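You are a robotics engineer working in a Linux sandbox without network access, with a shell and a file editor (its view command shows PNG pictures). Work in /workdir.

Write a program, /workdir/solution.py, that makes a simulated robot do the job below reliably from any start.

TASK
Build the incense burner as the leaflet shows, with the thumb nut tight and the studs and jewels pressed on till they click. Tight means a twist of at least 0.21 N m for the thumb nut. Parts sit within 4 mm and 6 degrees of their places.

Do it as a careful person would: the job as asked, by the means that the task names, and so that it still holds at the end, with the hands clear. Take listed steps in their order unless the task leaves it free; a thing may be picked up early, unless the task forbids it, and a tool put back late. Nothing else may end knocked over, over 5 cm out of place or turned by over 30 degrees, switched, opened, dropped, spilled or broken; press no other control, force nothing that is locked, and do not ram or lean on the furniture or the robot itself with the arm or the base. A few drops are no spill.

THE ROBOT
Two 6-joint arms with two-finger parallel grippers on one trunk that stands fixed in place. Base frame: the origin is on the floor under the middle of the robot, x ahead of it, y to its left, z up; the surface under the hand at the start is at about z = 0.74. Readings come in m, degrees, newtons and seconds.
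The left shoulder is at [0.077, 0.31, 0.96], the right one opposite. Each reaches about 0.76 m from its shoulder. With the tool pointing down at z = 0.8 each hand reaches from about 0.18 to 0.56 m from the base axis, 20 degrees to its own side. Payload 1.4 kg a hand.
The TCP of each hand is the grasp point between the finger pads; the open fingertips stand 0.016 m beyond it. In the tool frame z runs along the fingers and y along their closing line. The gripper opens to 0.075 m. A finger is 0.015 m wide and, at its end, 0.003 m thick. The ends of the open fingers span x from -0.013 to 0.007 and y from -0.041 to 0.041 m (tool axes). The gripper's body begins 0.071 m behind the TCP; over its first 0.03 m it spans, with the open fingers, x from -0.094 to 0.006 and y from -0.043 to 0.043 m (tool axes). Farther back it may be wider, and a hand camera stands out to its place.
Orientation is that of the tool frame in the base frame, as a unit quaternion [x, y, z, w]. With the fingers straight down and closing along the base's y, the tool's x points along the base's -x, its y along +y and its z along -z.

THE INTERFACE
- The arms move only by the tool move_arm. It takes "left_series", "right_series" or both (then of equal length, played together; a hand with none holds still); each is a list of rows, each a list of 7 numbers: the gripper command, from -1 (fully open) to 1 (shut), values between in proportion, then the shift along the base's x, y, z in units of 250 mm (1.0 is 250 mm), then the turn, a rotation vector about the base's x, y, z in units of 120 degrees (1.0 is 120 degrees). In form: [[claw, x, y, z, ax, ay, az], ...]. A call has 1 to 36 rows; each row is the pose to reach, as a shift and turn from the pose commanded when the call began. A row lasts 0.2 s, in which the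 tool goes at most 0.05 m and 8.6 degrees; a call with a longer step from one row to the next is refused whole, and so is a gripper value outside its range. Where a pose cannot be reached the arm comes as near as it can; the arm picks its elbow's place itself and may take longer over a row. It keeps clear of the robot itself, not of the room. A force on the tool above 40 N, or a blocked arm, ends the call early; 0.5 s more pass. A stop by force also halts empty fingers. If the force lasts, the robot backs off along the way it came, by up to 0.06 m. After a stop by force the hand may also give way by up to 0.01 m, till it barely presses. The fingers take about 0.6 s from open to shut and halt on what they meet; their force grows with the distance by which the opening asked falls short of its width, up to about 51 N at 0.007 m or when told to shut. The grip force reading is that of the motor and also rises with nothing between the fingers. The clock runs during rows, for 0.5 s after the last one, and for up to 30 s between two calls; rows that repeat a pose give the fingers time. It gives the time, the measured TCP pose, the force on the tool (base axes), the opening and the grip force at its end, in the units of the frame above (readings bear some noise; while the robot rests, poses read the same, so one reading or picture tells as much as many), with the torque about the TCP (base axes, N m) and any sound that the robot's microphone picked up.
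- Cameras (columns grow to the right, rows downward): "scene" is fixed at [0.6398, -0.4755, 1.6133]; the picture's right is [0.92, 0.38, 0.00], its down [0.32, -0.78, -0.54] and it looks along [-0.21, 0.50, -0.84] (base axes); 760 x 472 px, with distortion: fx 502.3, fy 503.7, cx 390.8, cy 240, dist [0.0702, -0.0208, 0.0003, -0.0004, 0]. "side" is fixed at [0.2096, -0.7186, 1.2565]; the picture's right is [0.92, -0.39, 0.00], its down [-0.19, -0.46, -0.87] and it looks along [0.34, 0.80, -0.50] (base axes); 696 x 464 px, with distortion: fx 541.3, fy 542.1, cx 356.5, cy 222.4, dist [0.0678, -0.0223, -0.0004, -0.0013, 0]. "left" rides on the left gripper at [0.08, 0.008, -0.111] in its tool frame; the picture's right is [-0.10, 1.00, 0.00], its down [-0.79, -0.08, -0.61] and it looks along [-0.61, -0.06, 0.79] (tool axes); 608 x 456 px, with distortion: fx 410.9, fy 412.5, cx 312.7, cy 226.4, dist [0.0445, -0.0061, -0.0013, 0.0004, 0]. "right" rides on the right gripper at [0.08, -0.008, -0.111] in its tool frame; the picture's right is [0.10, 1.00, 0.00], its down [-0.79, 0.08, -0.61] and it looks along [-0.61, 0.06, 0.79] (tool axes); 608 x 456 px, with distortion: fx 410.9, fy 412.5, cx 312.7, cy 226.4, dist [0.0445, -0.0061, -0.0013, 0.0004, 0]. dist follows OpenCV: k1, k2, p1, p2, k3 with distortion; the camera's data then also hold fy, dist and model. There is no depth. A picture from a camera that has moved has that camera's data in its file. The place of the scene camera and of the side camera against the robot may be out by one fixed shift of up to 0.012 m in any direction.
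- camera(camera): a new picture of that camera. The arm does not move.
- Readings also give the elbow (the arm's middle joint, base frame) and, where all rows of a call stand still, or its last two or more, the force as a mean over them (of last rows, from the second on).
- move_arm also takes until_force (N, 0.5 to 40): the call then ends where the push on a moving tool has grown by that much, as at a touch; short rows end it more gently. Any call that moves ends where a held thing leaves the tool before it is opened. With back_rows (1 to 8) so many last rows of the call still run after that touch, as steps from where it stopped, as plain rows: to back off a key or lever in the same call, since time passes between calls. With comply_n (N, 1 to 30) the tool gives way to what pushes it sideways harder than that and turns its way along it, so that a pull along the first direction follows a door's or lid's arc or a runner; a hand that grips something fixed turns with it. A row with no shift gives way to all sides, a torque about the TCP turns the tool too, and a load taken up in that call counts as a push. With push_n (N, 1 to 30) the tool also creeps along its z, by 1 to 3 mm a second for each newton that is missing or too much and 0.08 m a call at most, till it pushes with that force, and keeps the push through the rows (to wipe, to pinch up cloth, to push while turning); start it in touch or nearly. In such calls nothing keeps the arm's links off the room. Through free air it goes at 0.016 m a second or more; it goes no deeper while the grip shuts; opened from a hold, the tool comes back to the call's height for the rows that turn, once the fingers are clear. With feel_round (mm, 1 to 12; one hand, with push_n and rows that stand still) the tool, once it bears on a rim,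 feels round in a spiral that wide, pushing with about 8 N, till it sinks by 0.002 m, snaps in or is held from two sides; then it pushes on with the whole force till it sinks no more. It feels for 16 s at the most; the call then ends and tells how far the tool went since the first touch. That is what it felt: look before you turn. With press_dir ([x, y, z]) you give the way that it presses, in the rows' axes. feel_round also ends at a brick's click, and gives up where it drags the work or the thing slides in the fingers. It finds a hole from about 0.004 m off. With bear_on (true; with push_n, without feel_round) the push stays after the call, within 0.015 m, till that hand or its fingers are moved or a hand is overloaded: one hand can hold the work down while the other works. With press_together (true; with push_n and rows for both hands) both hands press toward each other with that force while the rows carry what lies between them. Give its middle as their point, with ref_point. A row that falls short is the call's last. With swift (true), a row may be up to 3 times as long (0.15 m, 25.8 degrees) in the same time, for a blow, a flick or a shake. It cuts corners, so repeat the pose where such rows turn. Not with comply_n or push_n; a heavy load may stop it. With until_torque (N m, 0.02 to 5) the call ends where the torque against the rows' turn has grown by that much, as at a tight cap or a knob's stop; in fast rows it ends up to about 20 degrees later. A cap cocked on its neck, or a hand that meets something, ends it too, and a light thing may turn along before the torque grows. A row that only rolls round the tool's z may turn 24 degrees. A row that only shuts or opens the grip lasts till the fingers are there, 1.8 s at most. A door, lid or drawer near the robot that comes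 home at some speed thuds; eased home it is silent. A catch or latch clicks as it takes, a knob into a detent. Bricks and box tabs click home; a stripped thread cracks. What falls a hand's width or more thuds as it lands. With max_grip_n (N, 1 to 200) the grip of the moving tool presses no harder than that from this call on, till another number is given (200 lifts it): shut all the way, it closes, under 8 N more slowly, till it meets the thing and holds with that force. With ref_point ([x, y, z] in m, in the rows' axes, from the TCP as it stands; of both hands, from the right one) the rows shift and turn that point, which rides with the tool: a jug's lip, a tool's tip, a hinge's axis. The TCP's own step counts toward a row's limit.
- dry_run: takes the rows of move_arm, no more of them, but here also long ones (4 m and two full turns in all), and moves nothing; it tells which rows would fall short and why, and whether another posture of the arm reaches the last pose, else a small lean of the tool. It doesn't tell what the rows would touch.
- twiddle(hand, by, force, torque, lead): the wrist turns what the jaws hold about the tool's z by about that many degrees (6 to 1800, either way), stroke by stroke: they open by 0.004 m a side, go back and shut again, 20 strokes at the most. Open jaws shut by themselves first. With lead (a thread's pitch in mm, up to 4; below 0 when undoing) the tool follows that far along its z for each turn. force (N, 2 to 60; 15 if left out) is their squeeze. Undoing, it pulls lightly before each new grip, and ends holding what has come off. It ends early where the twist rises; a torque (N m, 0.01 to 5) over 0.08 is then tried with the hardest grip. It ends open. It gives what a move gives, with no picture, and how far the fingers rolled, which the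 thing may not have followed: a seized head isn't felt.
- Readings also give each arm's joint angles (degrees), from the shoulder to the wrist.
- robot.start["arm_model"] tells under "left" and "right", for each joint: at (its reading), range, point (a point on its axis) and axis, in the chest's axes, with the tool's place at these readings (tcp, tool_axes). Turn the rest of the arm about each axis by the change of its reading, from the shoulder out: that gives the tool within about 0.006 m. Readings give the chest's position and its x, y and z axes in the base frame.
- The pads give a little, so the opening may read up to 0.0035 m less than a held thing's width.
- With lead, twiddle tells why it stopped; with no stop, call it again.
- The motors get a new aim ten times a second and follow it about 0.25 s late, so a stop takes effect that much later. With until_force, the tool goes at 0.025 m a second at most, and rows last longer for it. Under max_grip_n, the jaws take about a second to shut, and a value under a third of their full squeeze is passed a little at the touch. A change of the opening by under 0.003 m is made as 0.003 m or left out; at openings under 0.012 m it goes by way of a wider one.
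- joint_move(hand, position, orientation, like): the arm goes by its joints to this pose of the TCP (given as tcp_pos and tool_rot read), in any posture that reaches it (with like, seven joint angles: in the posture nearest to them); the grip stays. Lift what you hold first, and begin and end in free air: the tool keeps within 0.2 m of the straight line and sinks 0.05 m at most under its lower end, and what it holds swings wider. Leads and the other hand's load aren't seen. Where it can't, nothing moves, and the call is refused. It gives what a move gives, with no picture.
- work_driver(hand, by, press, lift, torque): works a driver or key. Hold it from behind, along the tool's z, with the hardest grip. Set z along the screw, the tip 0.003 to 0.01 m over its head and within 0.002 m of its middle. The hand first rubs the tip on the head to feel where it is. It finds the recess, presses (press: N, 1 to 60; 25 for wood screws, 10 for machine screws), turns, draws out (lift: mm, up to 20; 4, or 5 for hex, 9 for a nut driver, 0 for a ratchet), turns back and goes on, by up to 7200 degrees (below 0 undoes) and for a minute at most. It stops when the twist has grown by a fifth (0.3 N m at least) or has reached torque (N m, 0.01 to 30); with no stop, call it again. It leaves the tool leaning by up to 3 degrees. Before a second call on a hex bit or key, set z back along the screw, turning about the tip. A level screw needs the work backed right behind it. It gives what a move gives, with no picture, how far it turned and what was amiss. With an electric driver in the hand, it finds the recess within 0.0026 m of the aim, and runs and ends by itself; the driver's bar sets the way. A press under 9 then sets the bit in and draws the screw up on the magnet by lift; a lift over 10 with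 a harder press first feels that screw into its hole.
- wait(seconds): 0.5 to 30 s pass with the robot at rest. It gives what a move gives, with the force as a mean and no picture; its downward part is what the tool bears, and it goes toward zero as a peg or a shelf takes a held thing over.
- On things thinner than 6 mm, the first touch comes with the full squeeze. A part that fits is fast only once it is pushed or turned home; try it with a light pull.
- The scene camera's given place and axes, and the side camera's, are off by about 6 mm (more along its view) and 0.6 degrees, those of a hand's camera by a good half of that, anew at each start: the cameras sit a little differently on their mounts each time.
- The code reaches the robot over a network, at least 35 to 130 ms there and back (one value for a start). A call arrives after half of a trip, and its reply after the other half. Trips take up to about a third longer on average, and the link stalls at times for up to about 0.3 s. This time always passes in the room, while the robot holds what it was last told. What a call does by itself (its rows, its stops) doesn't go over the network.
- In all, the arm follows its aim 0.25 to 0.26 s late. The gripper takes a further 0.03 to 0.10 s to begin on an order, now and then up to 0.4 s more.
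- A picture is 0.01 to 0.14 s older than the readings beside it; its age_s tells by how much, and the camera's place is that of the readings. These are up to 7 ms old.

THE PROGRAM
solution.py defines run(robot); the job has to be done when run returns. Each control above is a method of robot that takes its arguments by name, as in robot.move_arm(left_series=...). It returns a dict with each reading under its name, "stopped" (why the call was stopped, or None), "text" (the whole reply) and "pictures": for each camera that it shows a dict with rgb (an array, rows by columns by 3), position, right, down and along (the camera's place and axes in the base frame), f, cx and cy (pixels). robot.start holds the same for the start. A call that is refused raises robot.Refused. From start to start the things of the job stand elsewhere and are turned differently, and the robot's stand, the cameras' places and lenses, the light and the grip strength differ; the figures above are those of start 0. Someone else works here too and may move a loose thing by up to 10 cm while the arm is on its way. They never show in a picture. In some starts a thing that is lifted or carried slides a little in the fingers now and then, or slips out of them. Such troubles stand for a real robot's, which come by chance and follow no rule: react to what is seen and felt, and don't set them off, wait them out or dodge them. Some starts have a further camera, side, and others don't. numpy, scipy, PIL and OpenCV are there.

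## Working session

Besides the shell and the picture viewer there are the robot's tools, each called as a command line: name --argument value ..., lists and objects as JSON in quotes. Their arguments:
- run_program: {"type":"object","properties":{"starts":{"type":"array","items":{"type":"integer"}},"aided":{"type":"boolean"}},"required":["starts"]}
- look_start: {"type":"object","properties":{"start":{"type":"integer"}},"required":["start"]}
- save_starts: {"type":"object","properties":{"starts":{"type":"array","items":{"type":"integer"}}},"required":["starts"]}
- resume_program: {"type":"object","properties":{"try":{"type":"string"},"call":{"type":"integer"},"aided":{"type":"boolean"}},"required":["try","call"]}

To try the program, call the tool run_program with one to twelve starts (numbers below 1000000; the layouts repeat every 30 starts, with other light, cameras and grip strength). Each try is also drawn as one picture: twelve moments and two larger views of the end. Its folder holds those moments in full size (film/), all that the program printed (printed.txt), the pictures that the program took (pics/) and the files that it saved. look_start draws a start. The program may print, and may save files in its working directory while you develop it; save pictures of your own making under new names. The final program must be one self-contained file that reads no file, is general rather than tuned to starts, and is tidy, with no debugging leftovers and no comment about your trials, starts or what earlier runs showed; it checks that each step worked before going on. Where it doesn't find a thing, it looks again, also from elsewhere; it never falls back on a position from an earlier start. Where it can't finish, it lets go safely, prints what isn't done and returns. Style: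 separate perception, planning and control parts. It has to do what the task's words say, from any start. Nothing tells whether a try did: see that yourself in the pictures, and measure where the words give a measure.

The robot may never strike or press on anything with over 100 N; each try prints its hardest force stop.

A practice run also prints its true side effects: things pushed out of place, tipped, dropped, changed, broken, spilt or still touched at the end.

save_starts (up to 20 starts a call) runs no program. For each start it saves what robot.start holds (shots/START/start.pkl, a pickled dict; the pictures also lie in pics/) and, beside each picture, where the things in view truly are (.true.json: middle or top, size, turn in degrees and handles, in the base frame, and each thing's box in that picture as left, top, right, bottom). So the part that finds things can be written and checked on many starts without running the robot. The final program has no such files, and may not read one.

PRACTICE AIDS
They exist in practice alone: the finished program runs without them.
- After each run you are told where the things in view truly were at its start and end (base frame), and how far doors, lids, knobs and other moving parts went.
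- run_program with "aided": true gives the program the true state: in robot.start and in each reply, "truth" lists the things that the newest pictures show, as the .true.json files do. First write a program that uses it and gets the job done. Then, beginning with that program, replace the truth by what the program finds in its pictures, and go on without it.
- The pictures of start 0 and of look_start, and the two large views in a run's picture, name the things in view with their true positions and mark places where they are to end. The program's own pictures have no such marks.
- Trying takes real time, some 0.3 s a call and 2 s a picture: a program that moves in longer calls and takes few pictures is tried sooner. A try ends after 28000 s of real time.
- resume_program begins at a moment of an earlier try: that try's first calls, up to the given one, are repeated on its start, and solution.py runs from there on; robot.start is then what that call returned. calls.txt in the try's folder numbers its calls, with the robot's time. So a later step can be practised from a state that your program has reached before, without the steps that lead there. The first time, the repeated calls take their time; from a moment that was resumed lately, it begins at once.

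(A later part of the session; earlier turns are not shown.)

View /workdir/dev/v.png

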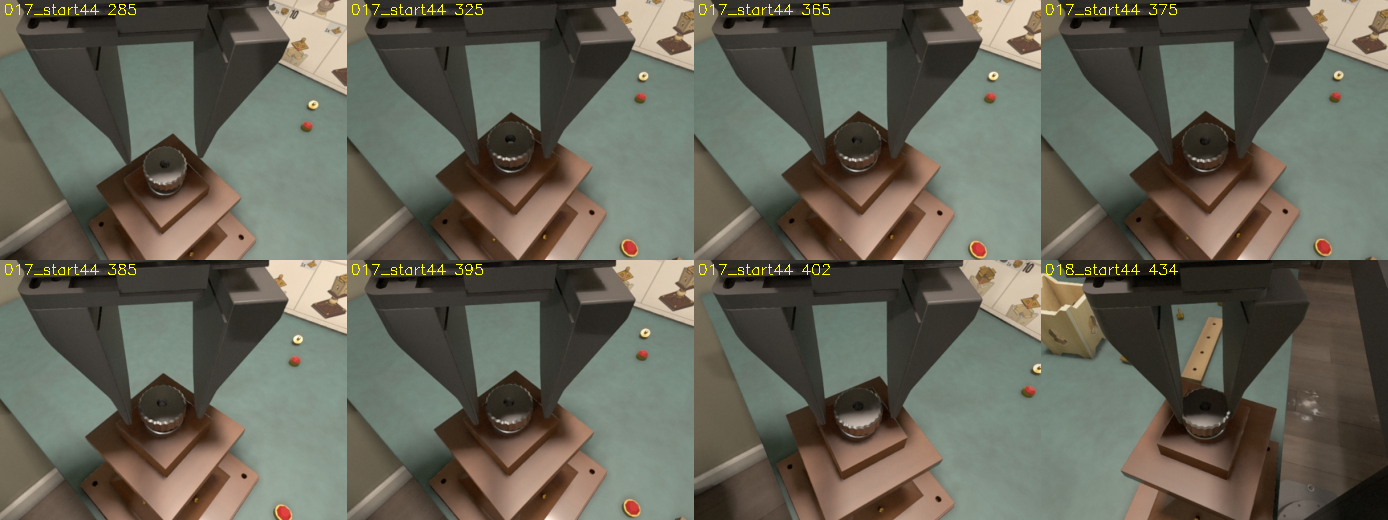

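```bash
cd /workdir && wc -l src/*.py dev/*.py dev/*.sh
```

```text
   141 src/a_geometry.py
   202 src/b_shapes.py
    44 src/c_parts.py
   133 src/d_robot.py
   255 src/e_picture.py
   144 src/f_detect.py
   148 src/g_belief.py
   270 src/h_world.py
   120 src/i_routes.py
   292 src/j_plans.py
   141 src/k_arms.py
   199 src/l_skills.py
   196 src/m_fitting.py
   157 src/n_job.py
    38 dev/ba0.py
    79 dev/base0.py
    31 dev/campose.py
    31 dev/colstat.py
    40 dev/dims.py
    14 dev/e1.py
    38 dev/e2.py
    32 dev/e3.py
    36 dev/e4.py
    27 dev/e5.py
     6 dev/ed.py
     7 dev/errfield.py
    45 dev/errfit.py
    48 dev/fingers.py
    45 dev/fitdims.py
    17 dev/footviews.py
    19 dev/grid.py
    93 dev/hooks.py
    25 dev/kin_check.py
    38 dev/load.py
    15 dev/mont.py
     9 dev/montage.py
    14 dev/ortho.py
    13 dev/reach.py
    16 dev/stats.py
    31 dev/survey_test.py
    14 dev/t1.py
    21 dev/t10.py
    21 dev/t11.py
     6 dev/t2.py
    20 dev/t3.py
     6 dev/t4.py
    15 dev/t5.py
    13 dev/t6.py
     8 dev/t7.py
    22 dev/t8.py
    24 dev/t9.py
    23 dev/v.py
    18 dev/viewplan.py
    43 dev/x1.py
    25 dev/x2.py
    22 dev/x3.py
     3 dev/x4.py
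    11 dev/x5.py
    20 dev/xlib.py
     2 dev/build.sh
     3 dev/lg.sh
  3589 total
```

```bash
cd /workdir && cat src/a_*.py src/b_*.py src/c_*.py
```

```text
"""Builds the incense burner of the leaflet with two arms.

Sections: geometry, the kit's shapes, the robot's model, perception, planning,
control, and the steps of the job. Lengths are metres and angles degrees,
except in the shape tables (millimetres) and in twists (radians).
"""
import itertools
import math
import os

os.environ.setdefault('OPENBLAS_NUM_THREADS', '1')

import cv2
import numpy as np

cv2.setNumThreads(1)

# =============================================================================
# Geometry
# =============================================================================

MM = 0.001
TABLE_Z = 0.74
UP = np.array([0.0, 0.0, 1.0])


def norm(v):
    return math.sqrt(float(np.dot(v, v)))


def unit(v):
    v = np.asarray(v, float)
    return v / np.maximum(np.linalg.norm(v, axis=-1, keepdims=True), 1e-12)


def wrap(angle, period=360.0):
    return (angle + period / 2) % period - period / 2


def heading(v):
    return math.degrees(math.atan2(v[1], v[0]))


def angle_between(a, b):
    return math.degrees(math.acos(max(-1.0, min(1.0, np.dot(a, b) / (norm(a) * norm(b))))))


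def shift(x=0.0, y=0.0, z=0.0):
    pose = np.eye(4)
    pose[:3, 3] = x, y, z
    return pose


def _plane_turn(i, j, angle):
    c, s = math.cos(math.radians(angle)), math.sin(math.radians(angle))
    pose = np.eye(4)
    pose[i, i], pose[i, j], pose[j, i], pose[j, j] = c, -s, s, c
    return pose


def turn_x(angle):
    return _plane_turn(1, 2, angle)


def turn_y(angle):
    return _plane_turn(2, 0, angle)


def turn_z(angle):
    return _plane_turn(0, 1, angle)


def inverse(pose):
    out = np.eye(4)
    out[:3, :3] = pose[:3, :3].T
    out[:3, 3] = -pose[:3, 3] @ pose[:3, :3]
    return out


def apply(pose, points):
    return np.asarray(points) @ pose[:3, :3].T + pose[:3, 3]


def moved(pose, offset=(0, 0, 0), rotation=None):
    """The pose shifted, and turned about its own origin by a rotation vector."""
    out = pose.copy()
    out[:3, 3] += offset
    if rotation is not None:
        out[:3, :3] = cv2.Rodrigues(np.array(rotation, float))[0] @ pose[:3, :3]
    return out


def twisted(pose, twist):
    return moved(pose, twist[:3], twist[3:])


def twist_between(start, end):
    rotation = cv2.Rodrigues(end[:3, :3] @ start[:3, :3].T)[0][:, 0]
    return np.concatenate([end[:3, 3] - start[:3, 3], rotation])


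def cross_matrix(v):
    return np.array([[0, -v[2], v[1]], [v[2], 0, -v[0]], [-v[1], v[0], 0]])


def lever(offset):
    """Carries a twist about one point over to a point that lies `offset` from it."""
    out = np.eye(6)
    out[:3, 3:] = -cross_matrix(offset)
    return out


def twist_axes(rotation):
    out = np.zeros((6, 6))
    out[:3, :3] = out[3:, 3:] = rotation
    return out


def pose_from_reading(position, quaternion):
    q = unit(quaternion)
    k = cross_matrix(q[:3])
    pose = shift(*position)
    pose[:3, :3] = np.eye(3) + 2 * q[3] * k + 2 * k @ k
    return pose


def spread(shift_mm, turn_deg):
    """Standard deviations of a twist."""
    return np.concatenate([np.broadcast_to(shift_mm, 3) * MM, np.radians(np.broadcast_to(turn_deg, 3))])


def along_polyline(corners, spacing):
    """Evenly spread points on a polyline, with their tangents."""
    points, tangents = [], []
    for a, b in zip(corners[:-1], corners[1:]):
        count = max(1, round(norm(b - a) / spacing))
        points.append(a + np.outer((np.arange(count) + 0.5) / count, b - a))
        tangents.append(np.tile(unit(b - a), (count, 1)))
    return np.concatenate(points), np.concatenate(tangents)


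# =============================================================================
# The kit's shapes
# =============================================================================

TABLE, BRASS, WOOD, CREAM, RED, GREY = range(6)
QUARTERS = [turn_z(90 * k) for k in range(4)]


class Solid:
    """A round or square solid, given by its anticlockwise (radius, height) profile."""

    CELL = 0.25 * MM
    BORDER = 24

    def __init__(self, form, colour, profile, pose=None, fourfold=False, stretch=0.0, outlined=True, crisp=True):
        self.round = form == 'round'
        self.colour, self.fourfold, self.outlined, self.crisp = colour, fourfold, outlined, crisp
        self.profile = np.array(profile, float) * MM
        self.stretch = stretch * MM
        self.pose = np.eye(4) if pose is None else pose
        self.to_local = None if pose is None else inverse(pose)
        self.copies = [q @ self.pose for q in QUARTERS] if fourfold else [self.pose]
        side = unit(np.roll(self.profile, -1, 0) - self.profile)
        self.normals = np.stack([side[:, 1], -side[:, 0]], 1)
        self._tabulate_distance()

    def _tabulate_distance(self):
        self.floor = self.profile[:, 1].min() - self.BORDER * self.CELL
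        cells = (self.profile - [0, self.floor]) / self.CELL
        width, height = (cells.max(0) + self.BORDER).astype(int)
        inside = np.zeros((height, width), np.uint8)
        cv2.fillPoly(inside, [np.round(cells).astype(np.int32)], 1)
        depth, height_over = (cv2.distanceTransform(m, cv2.DIST_L2, 5) for m in (inside, 1 - inside))
        self.table = (height_over - np.maximum(depth - 1, 0)) * self.CELL

    def distance(self, points):
        """Signed distance of points from the surface, negative inside."""
        if self.fourfold:
            a, b = np.abs(points[..., 0]), np.abs(points[..., 1])
            points = np.stack([np.maximum(a, b), np.minimum(a, b), points[..., 2]], -1)
        if self.to_local is not None:
            points = apply(self.to_local, points)
        x, y = np.abs(points[..., 0]), np.abs(points[..., 1])
        radius = np.sqrt(x * x + y * y) if self.round else np.maximum(x, y - self.stretch)
        u, v = radius / self.CELL + 0.5, (points[..., 2] - self.floor) / self.CELL + 0.5
        cu = np.minimum(u, self.table.shape[1] - 1)
        cv = np.minimum(np.maximum(v, 0), self.table.shape[0] - 1)
        return self.table[cv.astype(int), cu.astype(int)] + np.sqrt((u - cu) ** 2 + (v - cv) ** 2) * self.CELL

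    def _ring(self, radius, height, spacing):
        """Points round the solid at one level, with outward directions."""
        if self.round:
            angle = np.linspace(0, 2 * math.pi, max(10, int(2 * math.pi * radius / spacing)), endpoint=False)
            outward = np.stack([np.cos(angle), np.sin(angle), 0 * angle], 1)
            return outward * radius + height * UP, outward
        points, tangents = along_polyline(self._corners(radius, height)[[0, 1, 2, 3, 0]], spacing)
        return points, np.cross(tangents, UP)

    def _corners(self, radius, height):
        signs = np.array([[1, 1, 1], [-1, 1, 1], [-1, -1, 1], [1, -1, 1]])
        return signs * [radius, radius + self.stretch, height]

    def creases(self, spacing):
        """Rows of (point, tangent, normal of one face, normal of the other face)."""
        rows = []
        for i, (radius, height) in enumerate(self.profile):
            before, after = self.normals[i - 1], self.normals[i]
            if radius > 0:
                points, outward = self._ring(radius, height, spacing)
                faces = [outward * n[0] + UP * n[1] for n in (before, after)]
                rows.append(np.stack([points, np.cross(UP, outward), *faces], 1))
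            following = self.profile[(i + 1) % len(self.profile)]
            if not self.round and radius > 0 and abs(after[0]) > 0.1:
                for k in range(4):
                    ends = [self._corners(*level)[k] for level in ((radius, height), following)]
                    points, tangents = along_polyline(ends, spacing)
                    faces = [np.tile(QUARTERS[j % 4][:3, 0] * after[0] + UP * after[1], (len(points), 1))
                             for j in (k, k + 1)]
                    rows.append(np.stack([points, tangents, *faces], 1))
        rows = np.concatenate(rows)
        return np.concatenate([rows @ c[:3, :3].T + np.outer([1, 0, 0, 0], c[:3, 3]) for c in self.copies])

    def limbs(self, eye, spacing):
        """Lines along which a round solid curves away from the eye: (points, tangents, normals)."""
        found = []
        for copy in self.copies if self.round else ():
            e = (eye - copy[:3, 3]) @ copy[:3, :3]
            reach, toward = math.hypot(e[0], e[1]) + 1e-9, math.atan2(e[1], e[0])
            for a, b, n in zip(self.profile, np.roll(self.profile, -1, 0), self.normals):
                cosine = (a[0] - n[1] * (e[2] - a[1]) / n[0]) / reach if n[0] > 0.1 else 1
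                for sign in (-1, 1) if abs(cosine) < 1 else ():
                    angle = toward + sign * math.acos(cosine)
                    outward = copy[:3, 0] * math.cos(angle) + copy[:3, 1] * math.sin(angle)
                    ends = [copy[:3, 3] + outward * r + copy[:3, 2] * z for r, z in (a, b)]
                    points, tangents = along_polyline(ends, spacing)
                    found.append((points, tangents, np.tile(outward * n[0] + copy[:3, 2] * n[1], (len(points), 1))))
        return found


def rod(form, colour, radius, bottom, top, bore=0.0, **options):
    return Solid(form, colour, [(bore, bottom), (radius, bottom), (radius, top), (bore, top)], **options)


def bored(colour, bore, outside, chamfer=1.3):
    top = outside[-1][1]
    inside = [(bore + chamfer, top), (bore, top - chamfer), (bore, chamfer), (bore + chamfer, 0)]
    return Solid('round', colour, outside + inside)


def at_mm(x, y, z):
    return shift(x * MM, y * MM, z * MM)


def circle(radius, pose):
    angle = np.linspace(0, 2 * math.pi, 13)
    return apply(pose, np.stack([np.cos(angle), np.sin(angle), 0 * angle], 1) * radius * MM / math.cos(math.pi / 12))


class Shape:
    """A kind of part: solids, and marks (polyline, normal) that repeat on all four sides.

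    `period` is the turn after which it looks the same (0: round); `coloured` is
    the range of heights in which it shows its main material.
    """

    def __init__(self, name, solids, marks=(), period=0, edges_below=1.0, coloured=(-1.0, 1.0)):
        self.name, self.solids, self.period = name, solids, period
        rows = [s.creases(3 * MM)[:, 0] for s in solids]
        cloud = np.concatenate(rows)
        self.low, self.high = cloud.min(0), cloud.max(0)
        self.centre = np.array([0, 0, (self.low[2] + self.high[2]) / 2])
        self.size = np.linalg.norm(cloud - self.centre, axis=1).max()
        self.radius = np.linalg.norm(cloud[:, :2], axis=1).max()
        cell = min(max(self.size / 4, 4 * MM), 14 * MM)
        self.cloud = cloud[np.unique(np.round(cloud / cell), axis=0, return_index=True)[1]]
        plain = cloud[(cloud[:, 2] > coloured[0]) & (cloud[:, 2] < coloured[1])]
        directions = np.array([(turn_z(a) @ turn_y(b))[:3, 2] for a in range(15, 360, 30) for b in (15, 70, 110, 165)])
        self.bulk, *self.hulls = (c[np.unique((c @ directions.T).argmax(0))] for c in [plain] + rows)
        self.spacing = self.size / 18
        creases = [(s.creases(self._spacing_on(s)), s.crisp) for s in solids if s.outlined]
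        rows = [edges for edges, _ in creases]
        sharp = [crisp & (np.einsum('ij,ij->i', e[:, 2], e[:, 3]) < math.cos(math.radians(36))) for e, crisp in creases]
        low = np.concatenate(rows)[:, 0, 2] < edges_below
        rows, self.sharp = [np.concatenate(rows)[low]], np.concatenate(sharp)[low]
        for (line, normal), q in itertools.product(marks, QUARTERS):
            points, tangents = along_polyline(apply(q, line), self.spacing)
            facing = np.tile(q[:3, :3] @ normal, (len(points), 1))
            rows.append(np.stack([points, tangents, facing, facing], 1))
        self.edges = np.concatenate(rows)
        self.sharp = np.concatenate([self.sharp, np.ones(len(self.edges) - len(self.sharp), bool)])

    def _spacing_on(self, solid):
        return min(self.spacing, max(2 * MM, solid.profile[:, 0].max() / 2))

    def distance(self, points):
        return np.minimum.reduce([s.distance(points) for s in self.solids])

    def alike(self, pose, other):
        """Of the poses in which the shape looks the same as in `pose`, the one nearest to `other`."""
        between = pose[:3, :3].T @ other[:3, :3]
        spin = heading([between[0, 0] + between[1, 1], between[1, 0] - between[0, 1]])
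        return pose @ turn_z(spin - wrap(spin, self.period) if self.period else spin)

    def first_hit(self, origins, directions, lengths):
        """How far rays go before they enter the shape; infinity for those that do not."""
        toward = self.centre - origins
        middle = np.einsum('ij,ij->i', toward, directions)
        half = np.sqrt(np.maximum(self.size ** 2 - np.einsum('ij,ij->i', toward, toward) + middle ** 2, 0))
        travelled, end = np.maximum(middle - half, 0), np.minimum(middle + half, lengths)
        hit = np.full(len(origins), np.inf)
        live = np.flatnonzero(travelled < end)
        stride = np.arange(6) * min(max(self.size / 60, 0.4 * MM), 1.5 * MM)
        while len(live):
            reach = travelled[live, None] + stride
            gap = self.distance(origins[live, None] + directions[live, None] * reach[..., None])
            inside = gap < -0.1 * MM
            entered = inside.any(1)
            hit[live[entered]] = reach[entered, inside[entered].argmax(1)]
            travelled[live] = reach[:, -1] + np.maximum(gap[:, -1], stride[1])
            live = live[~entered & (travelled[live] < end[live])]
        return hit

    def hides(self, eye, points):
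        sight = eye - points
        length = np.linalg.norm(sight, axis=1)
        return np.isfinite(self.first_hit(points, sight / length[:, None], length))

    def outline(self, eye):
        """The edges seen from `eye`: points, tangents and, on silhouettes, outward normals."""
        points, tangents, first, second = self.edges.transpose(1, 0, 2)
        sight = unit(eye - points)
        a, b = np.einsum('ij,ij->i', sight, first), np.einsum('ij,ij->i', sight, second)
        silhouette = (a > 0) != (b > 0)
        keep = silhouette | (self.sharp & (np.minimum(a, b) > 0.15))
        pieces = [(points[keep], tangents[keep], (unit(first + second) * silhouette[:, None])[keep])]
        for solid in self.solids:
            pieces += solid.limbs(eye, self._spacing_on(solid)) if solid.outlined else []
        points, tangents, outward = (np.concatenate(column) for column in zip(*pieces))
        seen = ~self.hides(eye, points + outward * 0.3 * MM + unit(eye - points) * 0.5 * MM)
        return points[seen], tangents[seen], outward[seen]


STUD_SEAT = at_mm(58, 58, 19.7)
JEWEL_SEAT = at_mm(33.4, 0, 30.7) @ turn_y(37)
WINDOW = at_mm(38, 0, 50) @ turn_y(96.3)


def body_rim(inset):
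    corners = [(43.5, inset - 43.5, 99.7), (43.5, -33, 99.7), (42.4, -22, 89.6)]
    line = np.array(corners + [(x, -y, z) for x, y, z in corners[::-1]]) - [inset, 0, 0]
    return line * MM, UP


SHAPES = {shape.name: shape for shape in [
    Shape('foot', [Solid('square', WOOD, [(0, 0), (72, 0), (72, 7), (70, 7), (70, 19.7), (47.7, 19.7), (16, 44), (0, 44)]),
                   rod('square', GREY, 5.9, 44, 143.5), rod('round', GREY, 2.9, 143.5, 164),
                   rod('round', BRASS, 2.2, 0, 5.7, pose=JEWEL_SEAT, fourfold=True)],
          [(circle(2.6, STUD_SEAT), UP)], period=90, coloured=(-1, 40 * MM)),
    Shape('stud', [Solid('round', BRASS, [(0, -10), (1.2, -10), (2.2, -9), (2.2, 0), (0, 0)], crisp=False),
                   Solid('round', BRASS, [(0, 0), (7, 0), (7, 7.6), (0.3, 12), (0, 12)])]),
    Shape('jewel', [rod('round', BRASS, 7.9, 0, 8),
                    Solid('round', RED, [(0, 8), (6.9, 8), (3.8, 12), (0, 12)], crisp=False)]),
    Shape('band', [bored(BRASS, 9, [(14, 0), (18.8, 1.3), (18.8, 8.7), (14, 10)])]),
    Shape('bead', [bored(CREAM, 8.9, [(11.3, 0), (17.5, 3.3), (21.7, 8), (23.8, 12.5), (23.8, 19.5), (21.7, 24),
                                      (17.5, 28.7), (11.3, 32)], 0.4)]),
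    Shape('neck', [bored(WOOD, 8.9, [(13, 0), (13, 8), (27.7, 14.7), (27.7, 24)])]),
    Shape('capital', [Solid('square', WOOD, [(6.5, 0), (41.7, 0), (42, 10), (23.4, 10), (23.5, 26), (6.5, 26)])],
          period=90),
    Shape('washer', [bored(GREY, 3.4, [(12.9, 0), (12.9, 6)])], coloured=(5 * MM, 1)),
    Shape('nut', [rod('round', GREY, 14.4, 6.5, 14.6, bore=3.2), rod('round', GREY, 6, 0, 6.5, bore=3.2, outlined=False)],
          coloured=(14 * MM, 1)),
    Shape('body', [Solid('square', CREAM, [(24.6, 0), (32.3, 0), (42.4, 89.6), (34.7, 89.6)]),
                   rod('square', CREAM, 3, 89.6, 99, pose=at_mm(39.5, 37, 0), stretch=2, fourfold=True, outlined=False)],
          [body_rim(0), body_rim(7.7), (circle(10.8, WINDOW), WINDOW[:3, 2])], period=90, edges_below=88 * MM),
    Shape('liner', [Solid('square', BRASS, [(0, 0), (25.4, 0), (29.2, 36), (28.2, 36), (24.6, 1.5), (0, 1.5)]),
                    rod('square', BRASS, 7.4, 35, 36, pose=at_mm(36.6, 0, 0), stretch=7.8, fourfold=True)], period=90),
    Shape('grate', [rod('round', GREY, 21, 0, 1.5), rod('round', GREY, 4, 1.5, 9, outlined=False),
                    rod('round', GREY, 6.3, 9, 21)]),
    Shape('lid', [Solid('square', BRASS, [(0, 0), (26, 0), (26, 7.6), (30.5, 7.6), (30.5, 8.2), (7.9, 30), (0, 30)]),
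                  Solid('round', BRASS, [(0, 30), (5.4, 30), (5.4, 34), (8.7, 36.4), (8.7, 46.8), (0.5, 53), (0, 53)])],
          period=90),
    Shape('strip', [rod('square', CREAM, 15, 0, 12, stretch=65)], period=180),
]}
COUNTS = {name: {'stud': 4, 'jewel': 4, 'band': 2}.get(name, 1) for name in SHAPES}
```

```bash
cd /workdir && cat src/d_*.py src/e_*.py
```

```text
# =============================================================================
# The robot's model
# =============================================================================

SIDES = {'left': 1, 'right': -1}
OTHER = {'left': 'right', 'right': 'left'}
FULL_GAP = 75 * MM
PAD = np.array([0, 0, 11]) * MM

# Joints: base turn, shoulder, elbow, wrist pitch, wrist yaw, wrist roll.
JOINT_LOW = np.array([-100.0, -60, 22, -88, -80, -118])
JOINT_HIGH = np.array([100.0, 118, 172, 88, 80, 118])
SHOULDER_OUT, UPPER_ARM, WRIST_LINK = 0.02, 0.264, 0.074
FOREARM, FOREARM_KINK = math.hypot(0.245, 0.06), math.atan2(0.06, 0.245)
WRIST_TO_TCP = np.array([0.044, 0.0, 0.1663])
LINK_MASSES = np.array([0.0, 1.2, 0.85, 0.46, 0.35, 0.6])
JOINT_STIFFNESS = np.array([80.0, 80, 80, 10, 10, 10])  # N m per radian of the motors
JOINT_SAG = np.array([0.04, 0.04, 0.06, 0.5, 0.8, 0.5])  # degrees per N m behind the encoders

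# What a hand's camera sees of one finger's outline; y counts from the pad.
FINGER_OUTLINE = np.array([(-31.1, 0.8, -13.0), (-5.6, -0.2, 15.0), (5.5, 0.15, 16.3), (6.3, 2.6, 16.7),
                           (6.35, 7.5, -11.3), (6.5, 20.7, -43.4)]) * MM
FINGER_BASE = np.array([(6, 2, -71), (6, 25, -71), (6, 24, -52), (-60, 2, -55), (-60, 24, -58)]) * MM


def arm_base(side):
    return np.array([0.06, 0.3 * SIDES[side], 0.96])


def joints_from_reading(side, angles):
    sign = -SIDES[side]
    return np.array([sign * angles[0], angles[1], angles[3], angles[4], sign * (90 - angles[5]), sign * angles[6]])


def arm_chain(side, joints):
    """The tool's pose, a point on each joint's axis, and those axes."""
    turn, shoulder, elbow, pitch, yaw, roll = np.radians(joints)
    out = np.array([math.cos(turn), math.sin(turn), 0.0])
    across = np.array([-out[1], out[0], 0.0])

    def leaning(angle):
        return out * math.sin(angle) + UP * math.cos(angle)

    link, link_up = leaning(shoulder + elbow + pitch), leaning(shoulder + elbow + pitch - math.pi / 2)
    points = np.cumsum([arm_base(side), out * SHOULDER_OUT, leaning(shoulder) * UPPER_ARM,
                        leaning(shoulder + elbow - FOREARM_KINK) * FOREARM, link * WRIST_LINK, 0 * UP], 0)
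    z, level_y = link * math.cos(yaw) + across * math.sin(yaw), across * math.cos(yaw) - link * math.sin(yaw)
    tool = np.eye(4)
    tool[:3, 0] = level_y * math.sin(roll) - link_up * math.cos(roll)
    tool[:3, 1] = level_y * math.cos(roll) + link_up * math.sin(roll)
    tool[:3, 2] = z
    tool[:3, 3] = points[5] + tool[:3, :3] @ WRIST_TO_TCP
    return tool, points, np.array([UP, across, across, across, link_up, z])


def tool_pose(side, joints):
    return arm_chain(side, joints)[0]


def arm_jacobian(side, joints):
    tool, points, axes = arm_chain(side, joints)
    return np.concatenate([np.cross(axes, tool[:3, 3] - points), axes], 1).T


def solve_joints(side, tool, margin=0.0):
    """Joint angles for a tool pose, or None if they come nearer than `margin` to a limit."""
    x, y, z = tool[:3, 3] - tool[:3, :3] @ WRIST_TO_TCP - arm_base(side)
    turn = math.atan2(y, x)
    c, s = math.cos(turn), math.sin(turn)
    sideways = tool[1, :3] * c - tool[0, :3] * s
    yaw = math.asin(max(-1.0, min(1.0, sideways[2])))
    roll = math.atan2(sideways[0], sideways[1])
    dip = math.atan2(-tool[2, 2], tool[0, 2] * c + tool[1, 2] * s)
    reach, rise = math.hypot(x, y) - SHOULDER_OUT - WRIST_LINK * math.cos(dip), z + WRIST_LINK * math.sin(dip)
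    cosine = (reach ** 2 + rise ** 2 - UPPER_ARM ** 2 - FOREARM ** 2) / (2 * UPPER_ARM * FOREARM)
    if abs(cosine) > 1:
        return None
    bend = math.acos(cosine)
    shoulder = math.atan2(reach, rise) - math.atan2(FOREARM * math.sin(bend), UPPER_ARM + FOREARM * cosine)
    elbow = bend + FOREARM_KINK
    joints = np.degrees([turn, shoulder, elbow, dip + math.pi / 2 - shoulder - elbow, yaw, roll])
    return joints if joint_margin(joints) >= margin else None


def joint_margin(joints):
    return min((joints - JOINT_LOW).min(), (JOINT_HIGH - joints).min())


def tool_attitude(azimuth, tilt):
    """Fingers down, then swung forward by `tilt`; the camera is behind them, seen along `azimuth`."""
    return turn_z(azimuth) @ turn_y(180 - tilt)


def gravity_torques(side, joints):
    tool, points, axes = arm_chain(side, joints)
    centres = np.array([points[0], (points[1] + points[2]) / 2, (points[2] + points[3]) / 2, points[4],
                        apply(tool, [-0.044, 0, -0.136]), apply(tool, [-0.024, 0, -0.076])])
    weights = np.outer(LINK_MASSES, -9.81 * UP)
    return np.array([axes[j] @ np.cross(centres[j:] - points[j], weights[j:]).sum(0) for j in range(6)])


def _finger_balls():
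    balls = []
    for z, back in ((14.8, -4.5), (11, -8), (6.5, -12), (1, -16.5), (-6, -22), (-15, -28), (-27, -36), (-43, -46),
                    (-59, -54)):
        radius = np.interp(-z, [-16, 11, 43, 59], [1.3, 3.75, 10.3, 12])
        count = math.ceil((6.4 - radius - back) / (1.3 * radius + 2)) + 1
        balls += [(x, radius, z, radius) for x in np.linspace(6.4 - radius, back, count)]
    return np.array(balls) * MM


# The hand as balls (x, y, z, radius): one finger, then its rail, motor, and camera on its stalk.
FINGER_BALLS = _finger_balls()
PALM_BALLS = np.array([(x, y, -87, 17) for x in (-10, -33, -56, -79) for y in (-33, -11, 11, 33)]
                      + [(-44, 0, z, 35) for z in (-125, -160)]
                      + [(12, 0, -148, 11), (34, 0, -141, 11), (56, 0, -134, 11), (86, 0, -121, 28)]) * MM


def hand_balls(gap, guard=0.0):
    finger = FINGER_BALLS + [0, gap / 2, 0, 0]
    return np.concatenate([finger, finger * [1, -1, 1, 1], PALM_BALLS + [0, 0, 0, guard]])


def link_balls(points):
    """Balls round the elbow, the forearm and the wrist."""
    centres = np.concatenate([np.linspace(points[2], points[3], 6), np.linspace(points[3], points[4], 3)[1:]])
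    return np.column_stack([centres, np.full(len(centres), 0.045)])


def carried(pose, balls):
    return np.column_stack([apply(pose, balls[:, :3]), balls[:, 3]])


# =============================================================================
# Perception: pictures and outline fitting
# =============================================================================


class Picture:
    """One camera picture with its lens and its nominal place."""

    def __init__(self, name, data):
        self.name = name
        self.focal = np.array([data['f'], data.get('fy', data['f'])], float)
        self.middle = np.array([data['cx'], data['cy']], float)
        self.distortion = np.array(data.get('dist', np.zeros(5)), float)
        self.nominal = shift(*data['position'])
        u, _, vt = np.linalg.svd(np.array([data['right'], data['down'], data['along']], float).T)
        self.nominal[:3, :3] = u @ vt
        rgb = np.asarray(data['rgb'], np.float32)
        self.height, self.width = rgb.shape[:2]
        self.rgb = cv2.GaussianBlur(rgb, (0, 0), 0.7)
        self.finger_gap = None
        self.mount = None
        self.finger_masks = {}

    def project(self, points):
        """Pixels of points given in the camera's frame."""
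        flat = points[..., :2] / np.maximum(points[..., 2:], 1e-3)
        x, y = flat[..., 0], flat[..., 1]
        k1, k2, p1, p2 = self.distortion[:4]
        r2 = np.minimum(x * x + y * y, 2.0)
        radial = 1 + r2 * (k1 + k2 * r2)
        bent = np.stack([x * radial + 2 * p1 * x * y + p2 * (r2 + 2 * x * x),
                         y * radial + 2 * p2 * x * y + p1 * (r2 + 2 * y * y)], -1)
        return bent * self.focal + self.middle

    def rays(self, pixels):
        """Unit directions, in the camera's frame, through pixels."""
        rays = np.ones(np.shape(pixels)[:-1] + (3,))
        rays[..., :2] = (pixels - self.middle) / self.focal
        for _ in range(3):
            rays[..., :2] += (pixels - self.project(rays)) / self.focal
        return unit(rays)

    def contains(self, pixels, border=2):
        return ((pixels >= border) & (pixels <= [self.width - 1 - border, self.height - 1 - border])).all(-1)

    def lookup(self, image, pixels):
        columns = np.clip(pixels[..., 0] + 0.5, 0, self.width - 1).astype(int)
        return image[np.clip(pixels[..., 1] + 0.5, 0, self.height - 1).astype(int), columns]

    def mask_fingers(self, mount, gap):
        """Marks where a hand's own fingers are in its picture."""
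        self.mount, self.finger_gap = mount, gap
        for sign in (-1, 1):
            mask = np.zeros((self.height, self.width), np.uint8)
            for corners in (FINGER_OUTLINE[:5], np.concatenate([FINGER_OUTLINE[[0, 4, 5]], FINGER_BASE])):
                pixels = self.project(apply(inverse(mount), (corners + [0, gap / 2, 0]) * [1, sign, 1]))
                cv2.fillConvexPoly(mask, cv2.convexHull(np.round(pixels).astype(np.int32)), 1)
            self.finger_masks[sign] = cv2.dilate(mask, np.ones((5, 5), np.uint8)).astype(bool)

    def shows(self, points):
        """Which points of the camera's frame lie in the picture and not behind the hand."""
        pixels = self.project(points)
        shown = self.contains(pixels) & (points[..., 2] > 0.03)
        if self.mount is not None:
            local, eye = apply(self.mount, points), self.mount[:3, 3]
            sight = local - eye
            shown &= sight[..., 2] > -0.68 * sight[..., 0]
            for sign, mask in self.finger_masks.items():
                between = (sign * local[..., 1] < self.finger_gap / 2 + 0.5 * MM) & (local[..., 2] < 0.04)
                between &= sign * (0.85 * local[..., 1] + 0.15 * eye[1]) < self.finger_gap / 2 - 0.5 * MM
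                shown &= between | ~self.lookup(mask, pixels)
        return shown

    def edge_strength(self, pixels, normals, offsets):
        """Contrast across edges, at offsets along their normals; a change of hue counts extra."""
        step = offsets[1] - offsets[0]
        pad = max(1, round(1 / step))
        reach = offsets[0] + step * np.arange(-pad, len(offsets) + pad)
        sideways = normals[:, ::-1] * [1, -1]
        line = (pixels[:, None] + normals[:, None] * reach[:, None]).astype(np.float32)
        colour = sum(cv2.remap(self.rgb, line + (sideways[:, None] * k).astype(np.float32), None, cv2.INTER_LINEAR,
                               borderMode=cv2.BORDER_REPLICATE) for k in (-1.2, 0, 1.2)) / 3
        return contrast(colour[:, :-2 * pad], colour[:, 2 * pad:], colour.mean((1, 2))[:, None])


def contrast(before, after, brightness):
    change, hue = after - before, unit(after + before + 4)
    lighter = np.einsum('...k,...k->...', change, hue)
    other = np.maximum(np.einsum('...k,...k->...', change, change) - lighter ** 2, 0)
    return np.sqrt(lighter ** 2 + 12 * other) / (brightness + 30)


class Outline:
    """Edge points of a model, as a picture should show them, and how they move with the model's pose."""

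    def __init__(self, picture, pose, points, tangents, outward):
        placed = apply(pose, points)
        self.pixels = picture.project(placed)
        slopes = (picture.project(placed[:, None] + np.eye(3) * 1e-5) - self.pixels[:, None]) / 1e-5
        along = unit(np.einsum('nk,nkj->nj', tangents @ pose[:3, :3].T, slopes))
        self.normals = along[:, ::-1] * [1, -1]
        by_shift = np.einsum('nkj,nj->nk', slopes, self.normals)
        swelling = np.sign(np.einsum('nk,nk->n', by_shift, outward @ pose[:3, :3].T))
        self.jacobian = np.column_stack([by_shift, np.cross(placed - pose[:3, 3], by_shift), swelling])

    def match(self, picture, reach):
        """For each point, the offset of the edge that answers to it, and a weight from 0 to 1."""
        offsets = np.arange(-reach - 1, reach + 1.01, 0.5)
        strength = picture.edge_strength(self.pixels, self.normals, offsets)
        left, middle, right = strength[:, :-2], strength[:, 1:-1], strength[:, 2:]
        peaks = middle * ((middle >= left) & (middle > right))
        best = (peaks / (peaks + 0.5) * np.exp(-0.5 * (offsets[1:-1] / (0.6 * reach)) ** 2)).argmax(1)
        a, b, c, peak = (v[np.arange(len(best)), best] for v in (left, middle, right, peaks))
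        between = np.clip(0.5 * (a - c) / np.minimum(a - 2 * b + c, -1e-9), -0.5, 0.5)
        return offsets[1:-1][best] + 0.5 * between, peak ** 2 / (peak ** 2 + 0.15 ** 2)


class Fit:
    """A pose in a camera's frame at which a model's outline lies on the picture's edges."""

    INDEPENDENT_POINTS = 30
    PIXEL_NOISE = 0.5
    SWELLING = 0.35

    def __init__(self, picture, outline_at, start, prior, covariance, reaches=(7, 5, 3, 2, 2)):
        self.pose, self.support, self.count = start, 0.0, 0
        self.information, self.pull = np.zeros((6, 6)), np.zeros(6)
        stiffness = np.zeros((7, 7))
        stiffness[:6, :6], stiffness[6, 6] = np.linalg.inv(covariance), self.SWELLING ** -2
        swelling = 0.0
        for number, reach in enumerate(reaches):
            if number in (0, len(reaches) - 2):
                model = outline_at(self.pose)
                self.count = len(model[0])
            if self.count < 12:
                return
            self.outline = Outline(picture, self.pose, *model)
            offsets, weights = self.outline.match(picture, reach)
            jacobian = self.outline.jacobian
            away = np.append(twist_between(prior, self.pose), 0)
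            step = np.append(np.zeros(6), swelling)
            share = min(1.0, self.INDEPENDENT_POINTS / (weights.sum() + 1e-6)) / self.PIXEL_NOISE ** 2
            for scale in (reach / 2, reach / 3, reach / 4):
                misses = offsets - jacobian @ step
                trust = share * weights / (1 + (misses / scale) ** 2)
                normal, pull = jacobian.T @ (jacobian * trust[:, None]), jacobian.T @ (offsets * trust)
                step = np.linalg.solve(normal + stiffness, pull - stiffness @ away)
            self.pose, swelling = twisted(self.pose, step[:6]), step[6]
        self.misses, self.weights = offsets - jacobian @ step, weights
        self.support = float(np.mean(weights * np.exp(-0.5 * (self.misses / 0.9) ** 2)))
        coupling = normal[:6, 6] / (normal[6, 6] + stiffness[6, 6])
        self.information = normal[:6, :6] - np.outer(coupling, normal[6, :6])
        self.pull = pull[:6] - coupling * pull[6] - self.information @ step[:6]
        away = twist_between(prior, self.pose)
        self.surprise = math.sqrt(away @ stiffness[:6, :6] @ away)
        self.merit = self.support - 0.003 * self.surprise ** 2


def edge_maps(picture, low, high, tolerance):
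    """For eight edge directions, how well a patch of the picture shows such an edge near each pixel."""
    patch = picture.rgb[low[1]:high[1], low[0]:high[0]]
    hue = unit(patch + 2).astype(np.float32)
    slopes = [cv2.Sobel(patch, cv2.CV_32F, *order, scale=0.25) for order in ((1, 0), (0, 1))]
    lighter = [np.einsum('ijk,ijk->ij', s, hue) for s in slopes]
    scale = (cv2.blur(patch, (9, 9)).mean(2) + 30) ** 2
    xx, xy, yy = ((12 * np.einsum('ijk,ijk->ij', slopes[i], slopes[j]) - 11 * lighter[i] * lighter[j]) / scale
                  for i, j in ((0, 0), (0, 1), (1, 1)))
    power = np.sqrt((xx - yy) ** 2 + 4 * xy ** 2) + 1e-9
    clear = power / (power + 0.15 ** 2)
    window = np.ones((2 * int(tolerance / 2) + 1,) * 2, np.uint8)
    maps = np.zeros((8, patch.shape[0] + 2, patch.shape[1] + 2), np.float32)
    for k in range(8):
        agreement = ((xx - yy) * math.cos(k * math.pi / 4) + 2 * xy * math.sin(k * math.pi / 4)) / power
        near = cv2.dilate(clear * np.maximum(agreement, 0) ** 3, window)
        maps[k, 1:-1, 1:-1] = cv2.GaussianBlur(near, (0, 0), 0.5 * tolerance)
    return maps


def search_outline(picture, model, pose, covariance, wanted=3, sigmas=3.0):
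    """Poses, within the prior's spread, at which the model's outline lies best on edges."""
    picked = np.linspace(0, len(model[0]) - 1, min(len(model[0]), 90)).astype(int)
    points, tangents, outward = (column[picked] for column in model)
    outline = Outline(picture, pose, points, tangents, outward)
    root = np.linalg.cholesky(covariance)
    flow = np.stack([picture.project(apply(twisted(pose, 0.01 * twist), points)) - outline.pixels
                     for twist in root.T], -1) / 0.01
    _, singular, basis = np.linalg.svd(flow.mean(0))
    sliding, bending = basis[:2], basis[2:]
    _, amplitude, mix = np.linalg.svd((flow @ bending.T).reshape(-1, 4) / math.sqrt(len(points)), False)
    bending = mix @ bending

    def lattice(sizes, cell):
        axes = [np.arange(-int(sigmas * s / cell), int(sigmas * s / cell) + 1) * cell / max(s, 1e-9) for s in sizes]
        nodes = np.stack(np.meshgrid(*axes), -1).reshape(-1, len(sizes))
        return nodes[np.linalg.norm(nodes, axis=1) <= sigmas]

    tolerance = 1.5
    while True:
        slides, bends = lattice(singular, tolerance) @ sliding, lattice(amplitude, 1.3 * tolerance) @ bending
        if len(slides) * len(bends) < 15000:
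            break
        tolerance *= 1.25
    shifts, shapes = slides @ flow.mean(0).T, outline.pixels + np.einsum('njk,bk->bnj', flow, bends)
    limit = np.array([picture.width, picture.height])
    low = np.clip(shapes.min((0, 1)) + shifts.min(0) - 4, 0, limit - 4).astype(int)
    high = np.clip(shapes.max((0, 1)) + shifts.max(0) + 5, low + 4, limit).astype(int)
    maps = edge_maps(picture, low, high, tolerance)
    bins = np.round(np.arctan2(outline.normals[:, 1], outline.normals[:, 0]) * 8 / math.pi).astype(int) % 8
    scores = np.empty((len(bends), len(slides)))
    for i, pixels in enumerate(shapes):
        cells = np.clip(pixels + shifts[:, None] - low + 1.5, 0, high - low + 1).astype(int)
        scores[i] = maps[bins, cells[..., 1], cells[..., 0]].mean(1)
    scores -= 0.004 * ((bends ** 2).sum(1)[:, None] + (slides ** 2).sum(1))
    found, top = [], scores.max()
    while len(found) < wanted and scores.max() > max(0.75 * top, 0.05):
        i, j = np.unravel_index(scores.argmax(), scores.shape)
        found.append(twisted(pose, root @ (bends[i] + slides[j])))
        alike = np.sqrt(((shapes - shapes[i]) ** 2).sum(2).mean(1)) < 2.2 * tolerance
        scores[np.ix_(alike, np.linalg.norm(shifts - shifts[j], axis=1) < 2.2 * tolerance)] = -1
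    return found


def fit_outline(picture, outline_at, pose, covariance, rounds=3):
    """The best fit of a model near a prior pose, or None if too little of it is in view."""
    best, centre, region = None, pose, covariance
    for _ in range(rounds):
        model = outline_at(centre)
        starts = search_outline(picture, model, centre, region) if len(model[0]) >= 12 else []
        fits = [Fit(picture, outline_at, start, pose, covariance) for start in starts]
        fit = max((f for f in fits if f.support > 0), key=lambda f: f.merit, default=None)
        if fit is None or (best is not None and fit.merit < best.merit + 0.015):
            break
        best, centre = fit, fit.pose
        slopes = fit.outline.jacobian[:, :6]
        region = np.linalg.inv(np.linalg.inv(covariance) + slopes.T @ slopes / len(slopes) / 1.2 ** 2)
    return best


def find_mount(shots, nominal):
    """A hand camera's place in the tool's frame, from pictures of the fingers at known gaps."""
    def finger_edges(gap):
        corners = FINGER_OUTLINE[0 if gap > 0.05 else 2:] + [0, gap / 2, 0]
        lines = [along_polyline(corners * [1, sign, 1], 2.8 * MM) for sign in (-1, 1)]
        points, tangents = (np.concatenate(column) for column in zip(*lines))
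        return lambda pose: (points, tangents, 0 * points)

    pose = inverse(nominal)
    covariance = lever(pose[:3, 3]) @ np.diag(spread([3, 2.5, 4], 0.25) ** 2) @ lever(pose[:3, 3]).T
    for picture, gap in shots:
        fit = fit_outline(picture, finger_edges(gap), pose, covariance)
        if fit is not None and fit.support > 0.45:
            pose, covariance = fit.pose, np.linalg.inv(np.linalg.inv(covariance) + fit.information)
    return inverse(pose)
```

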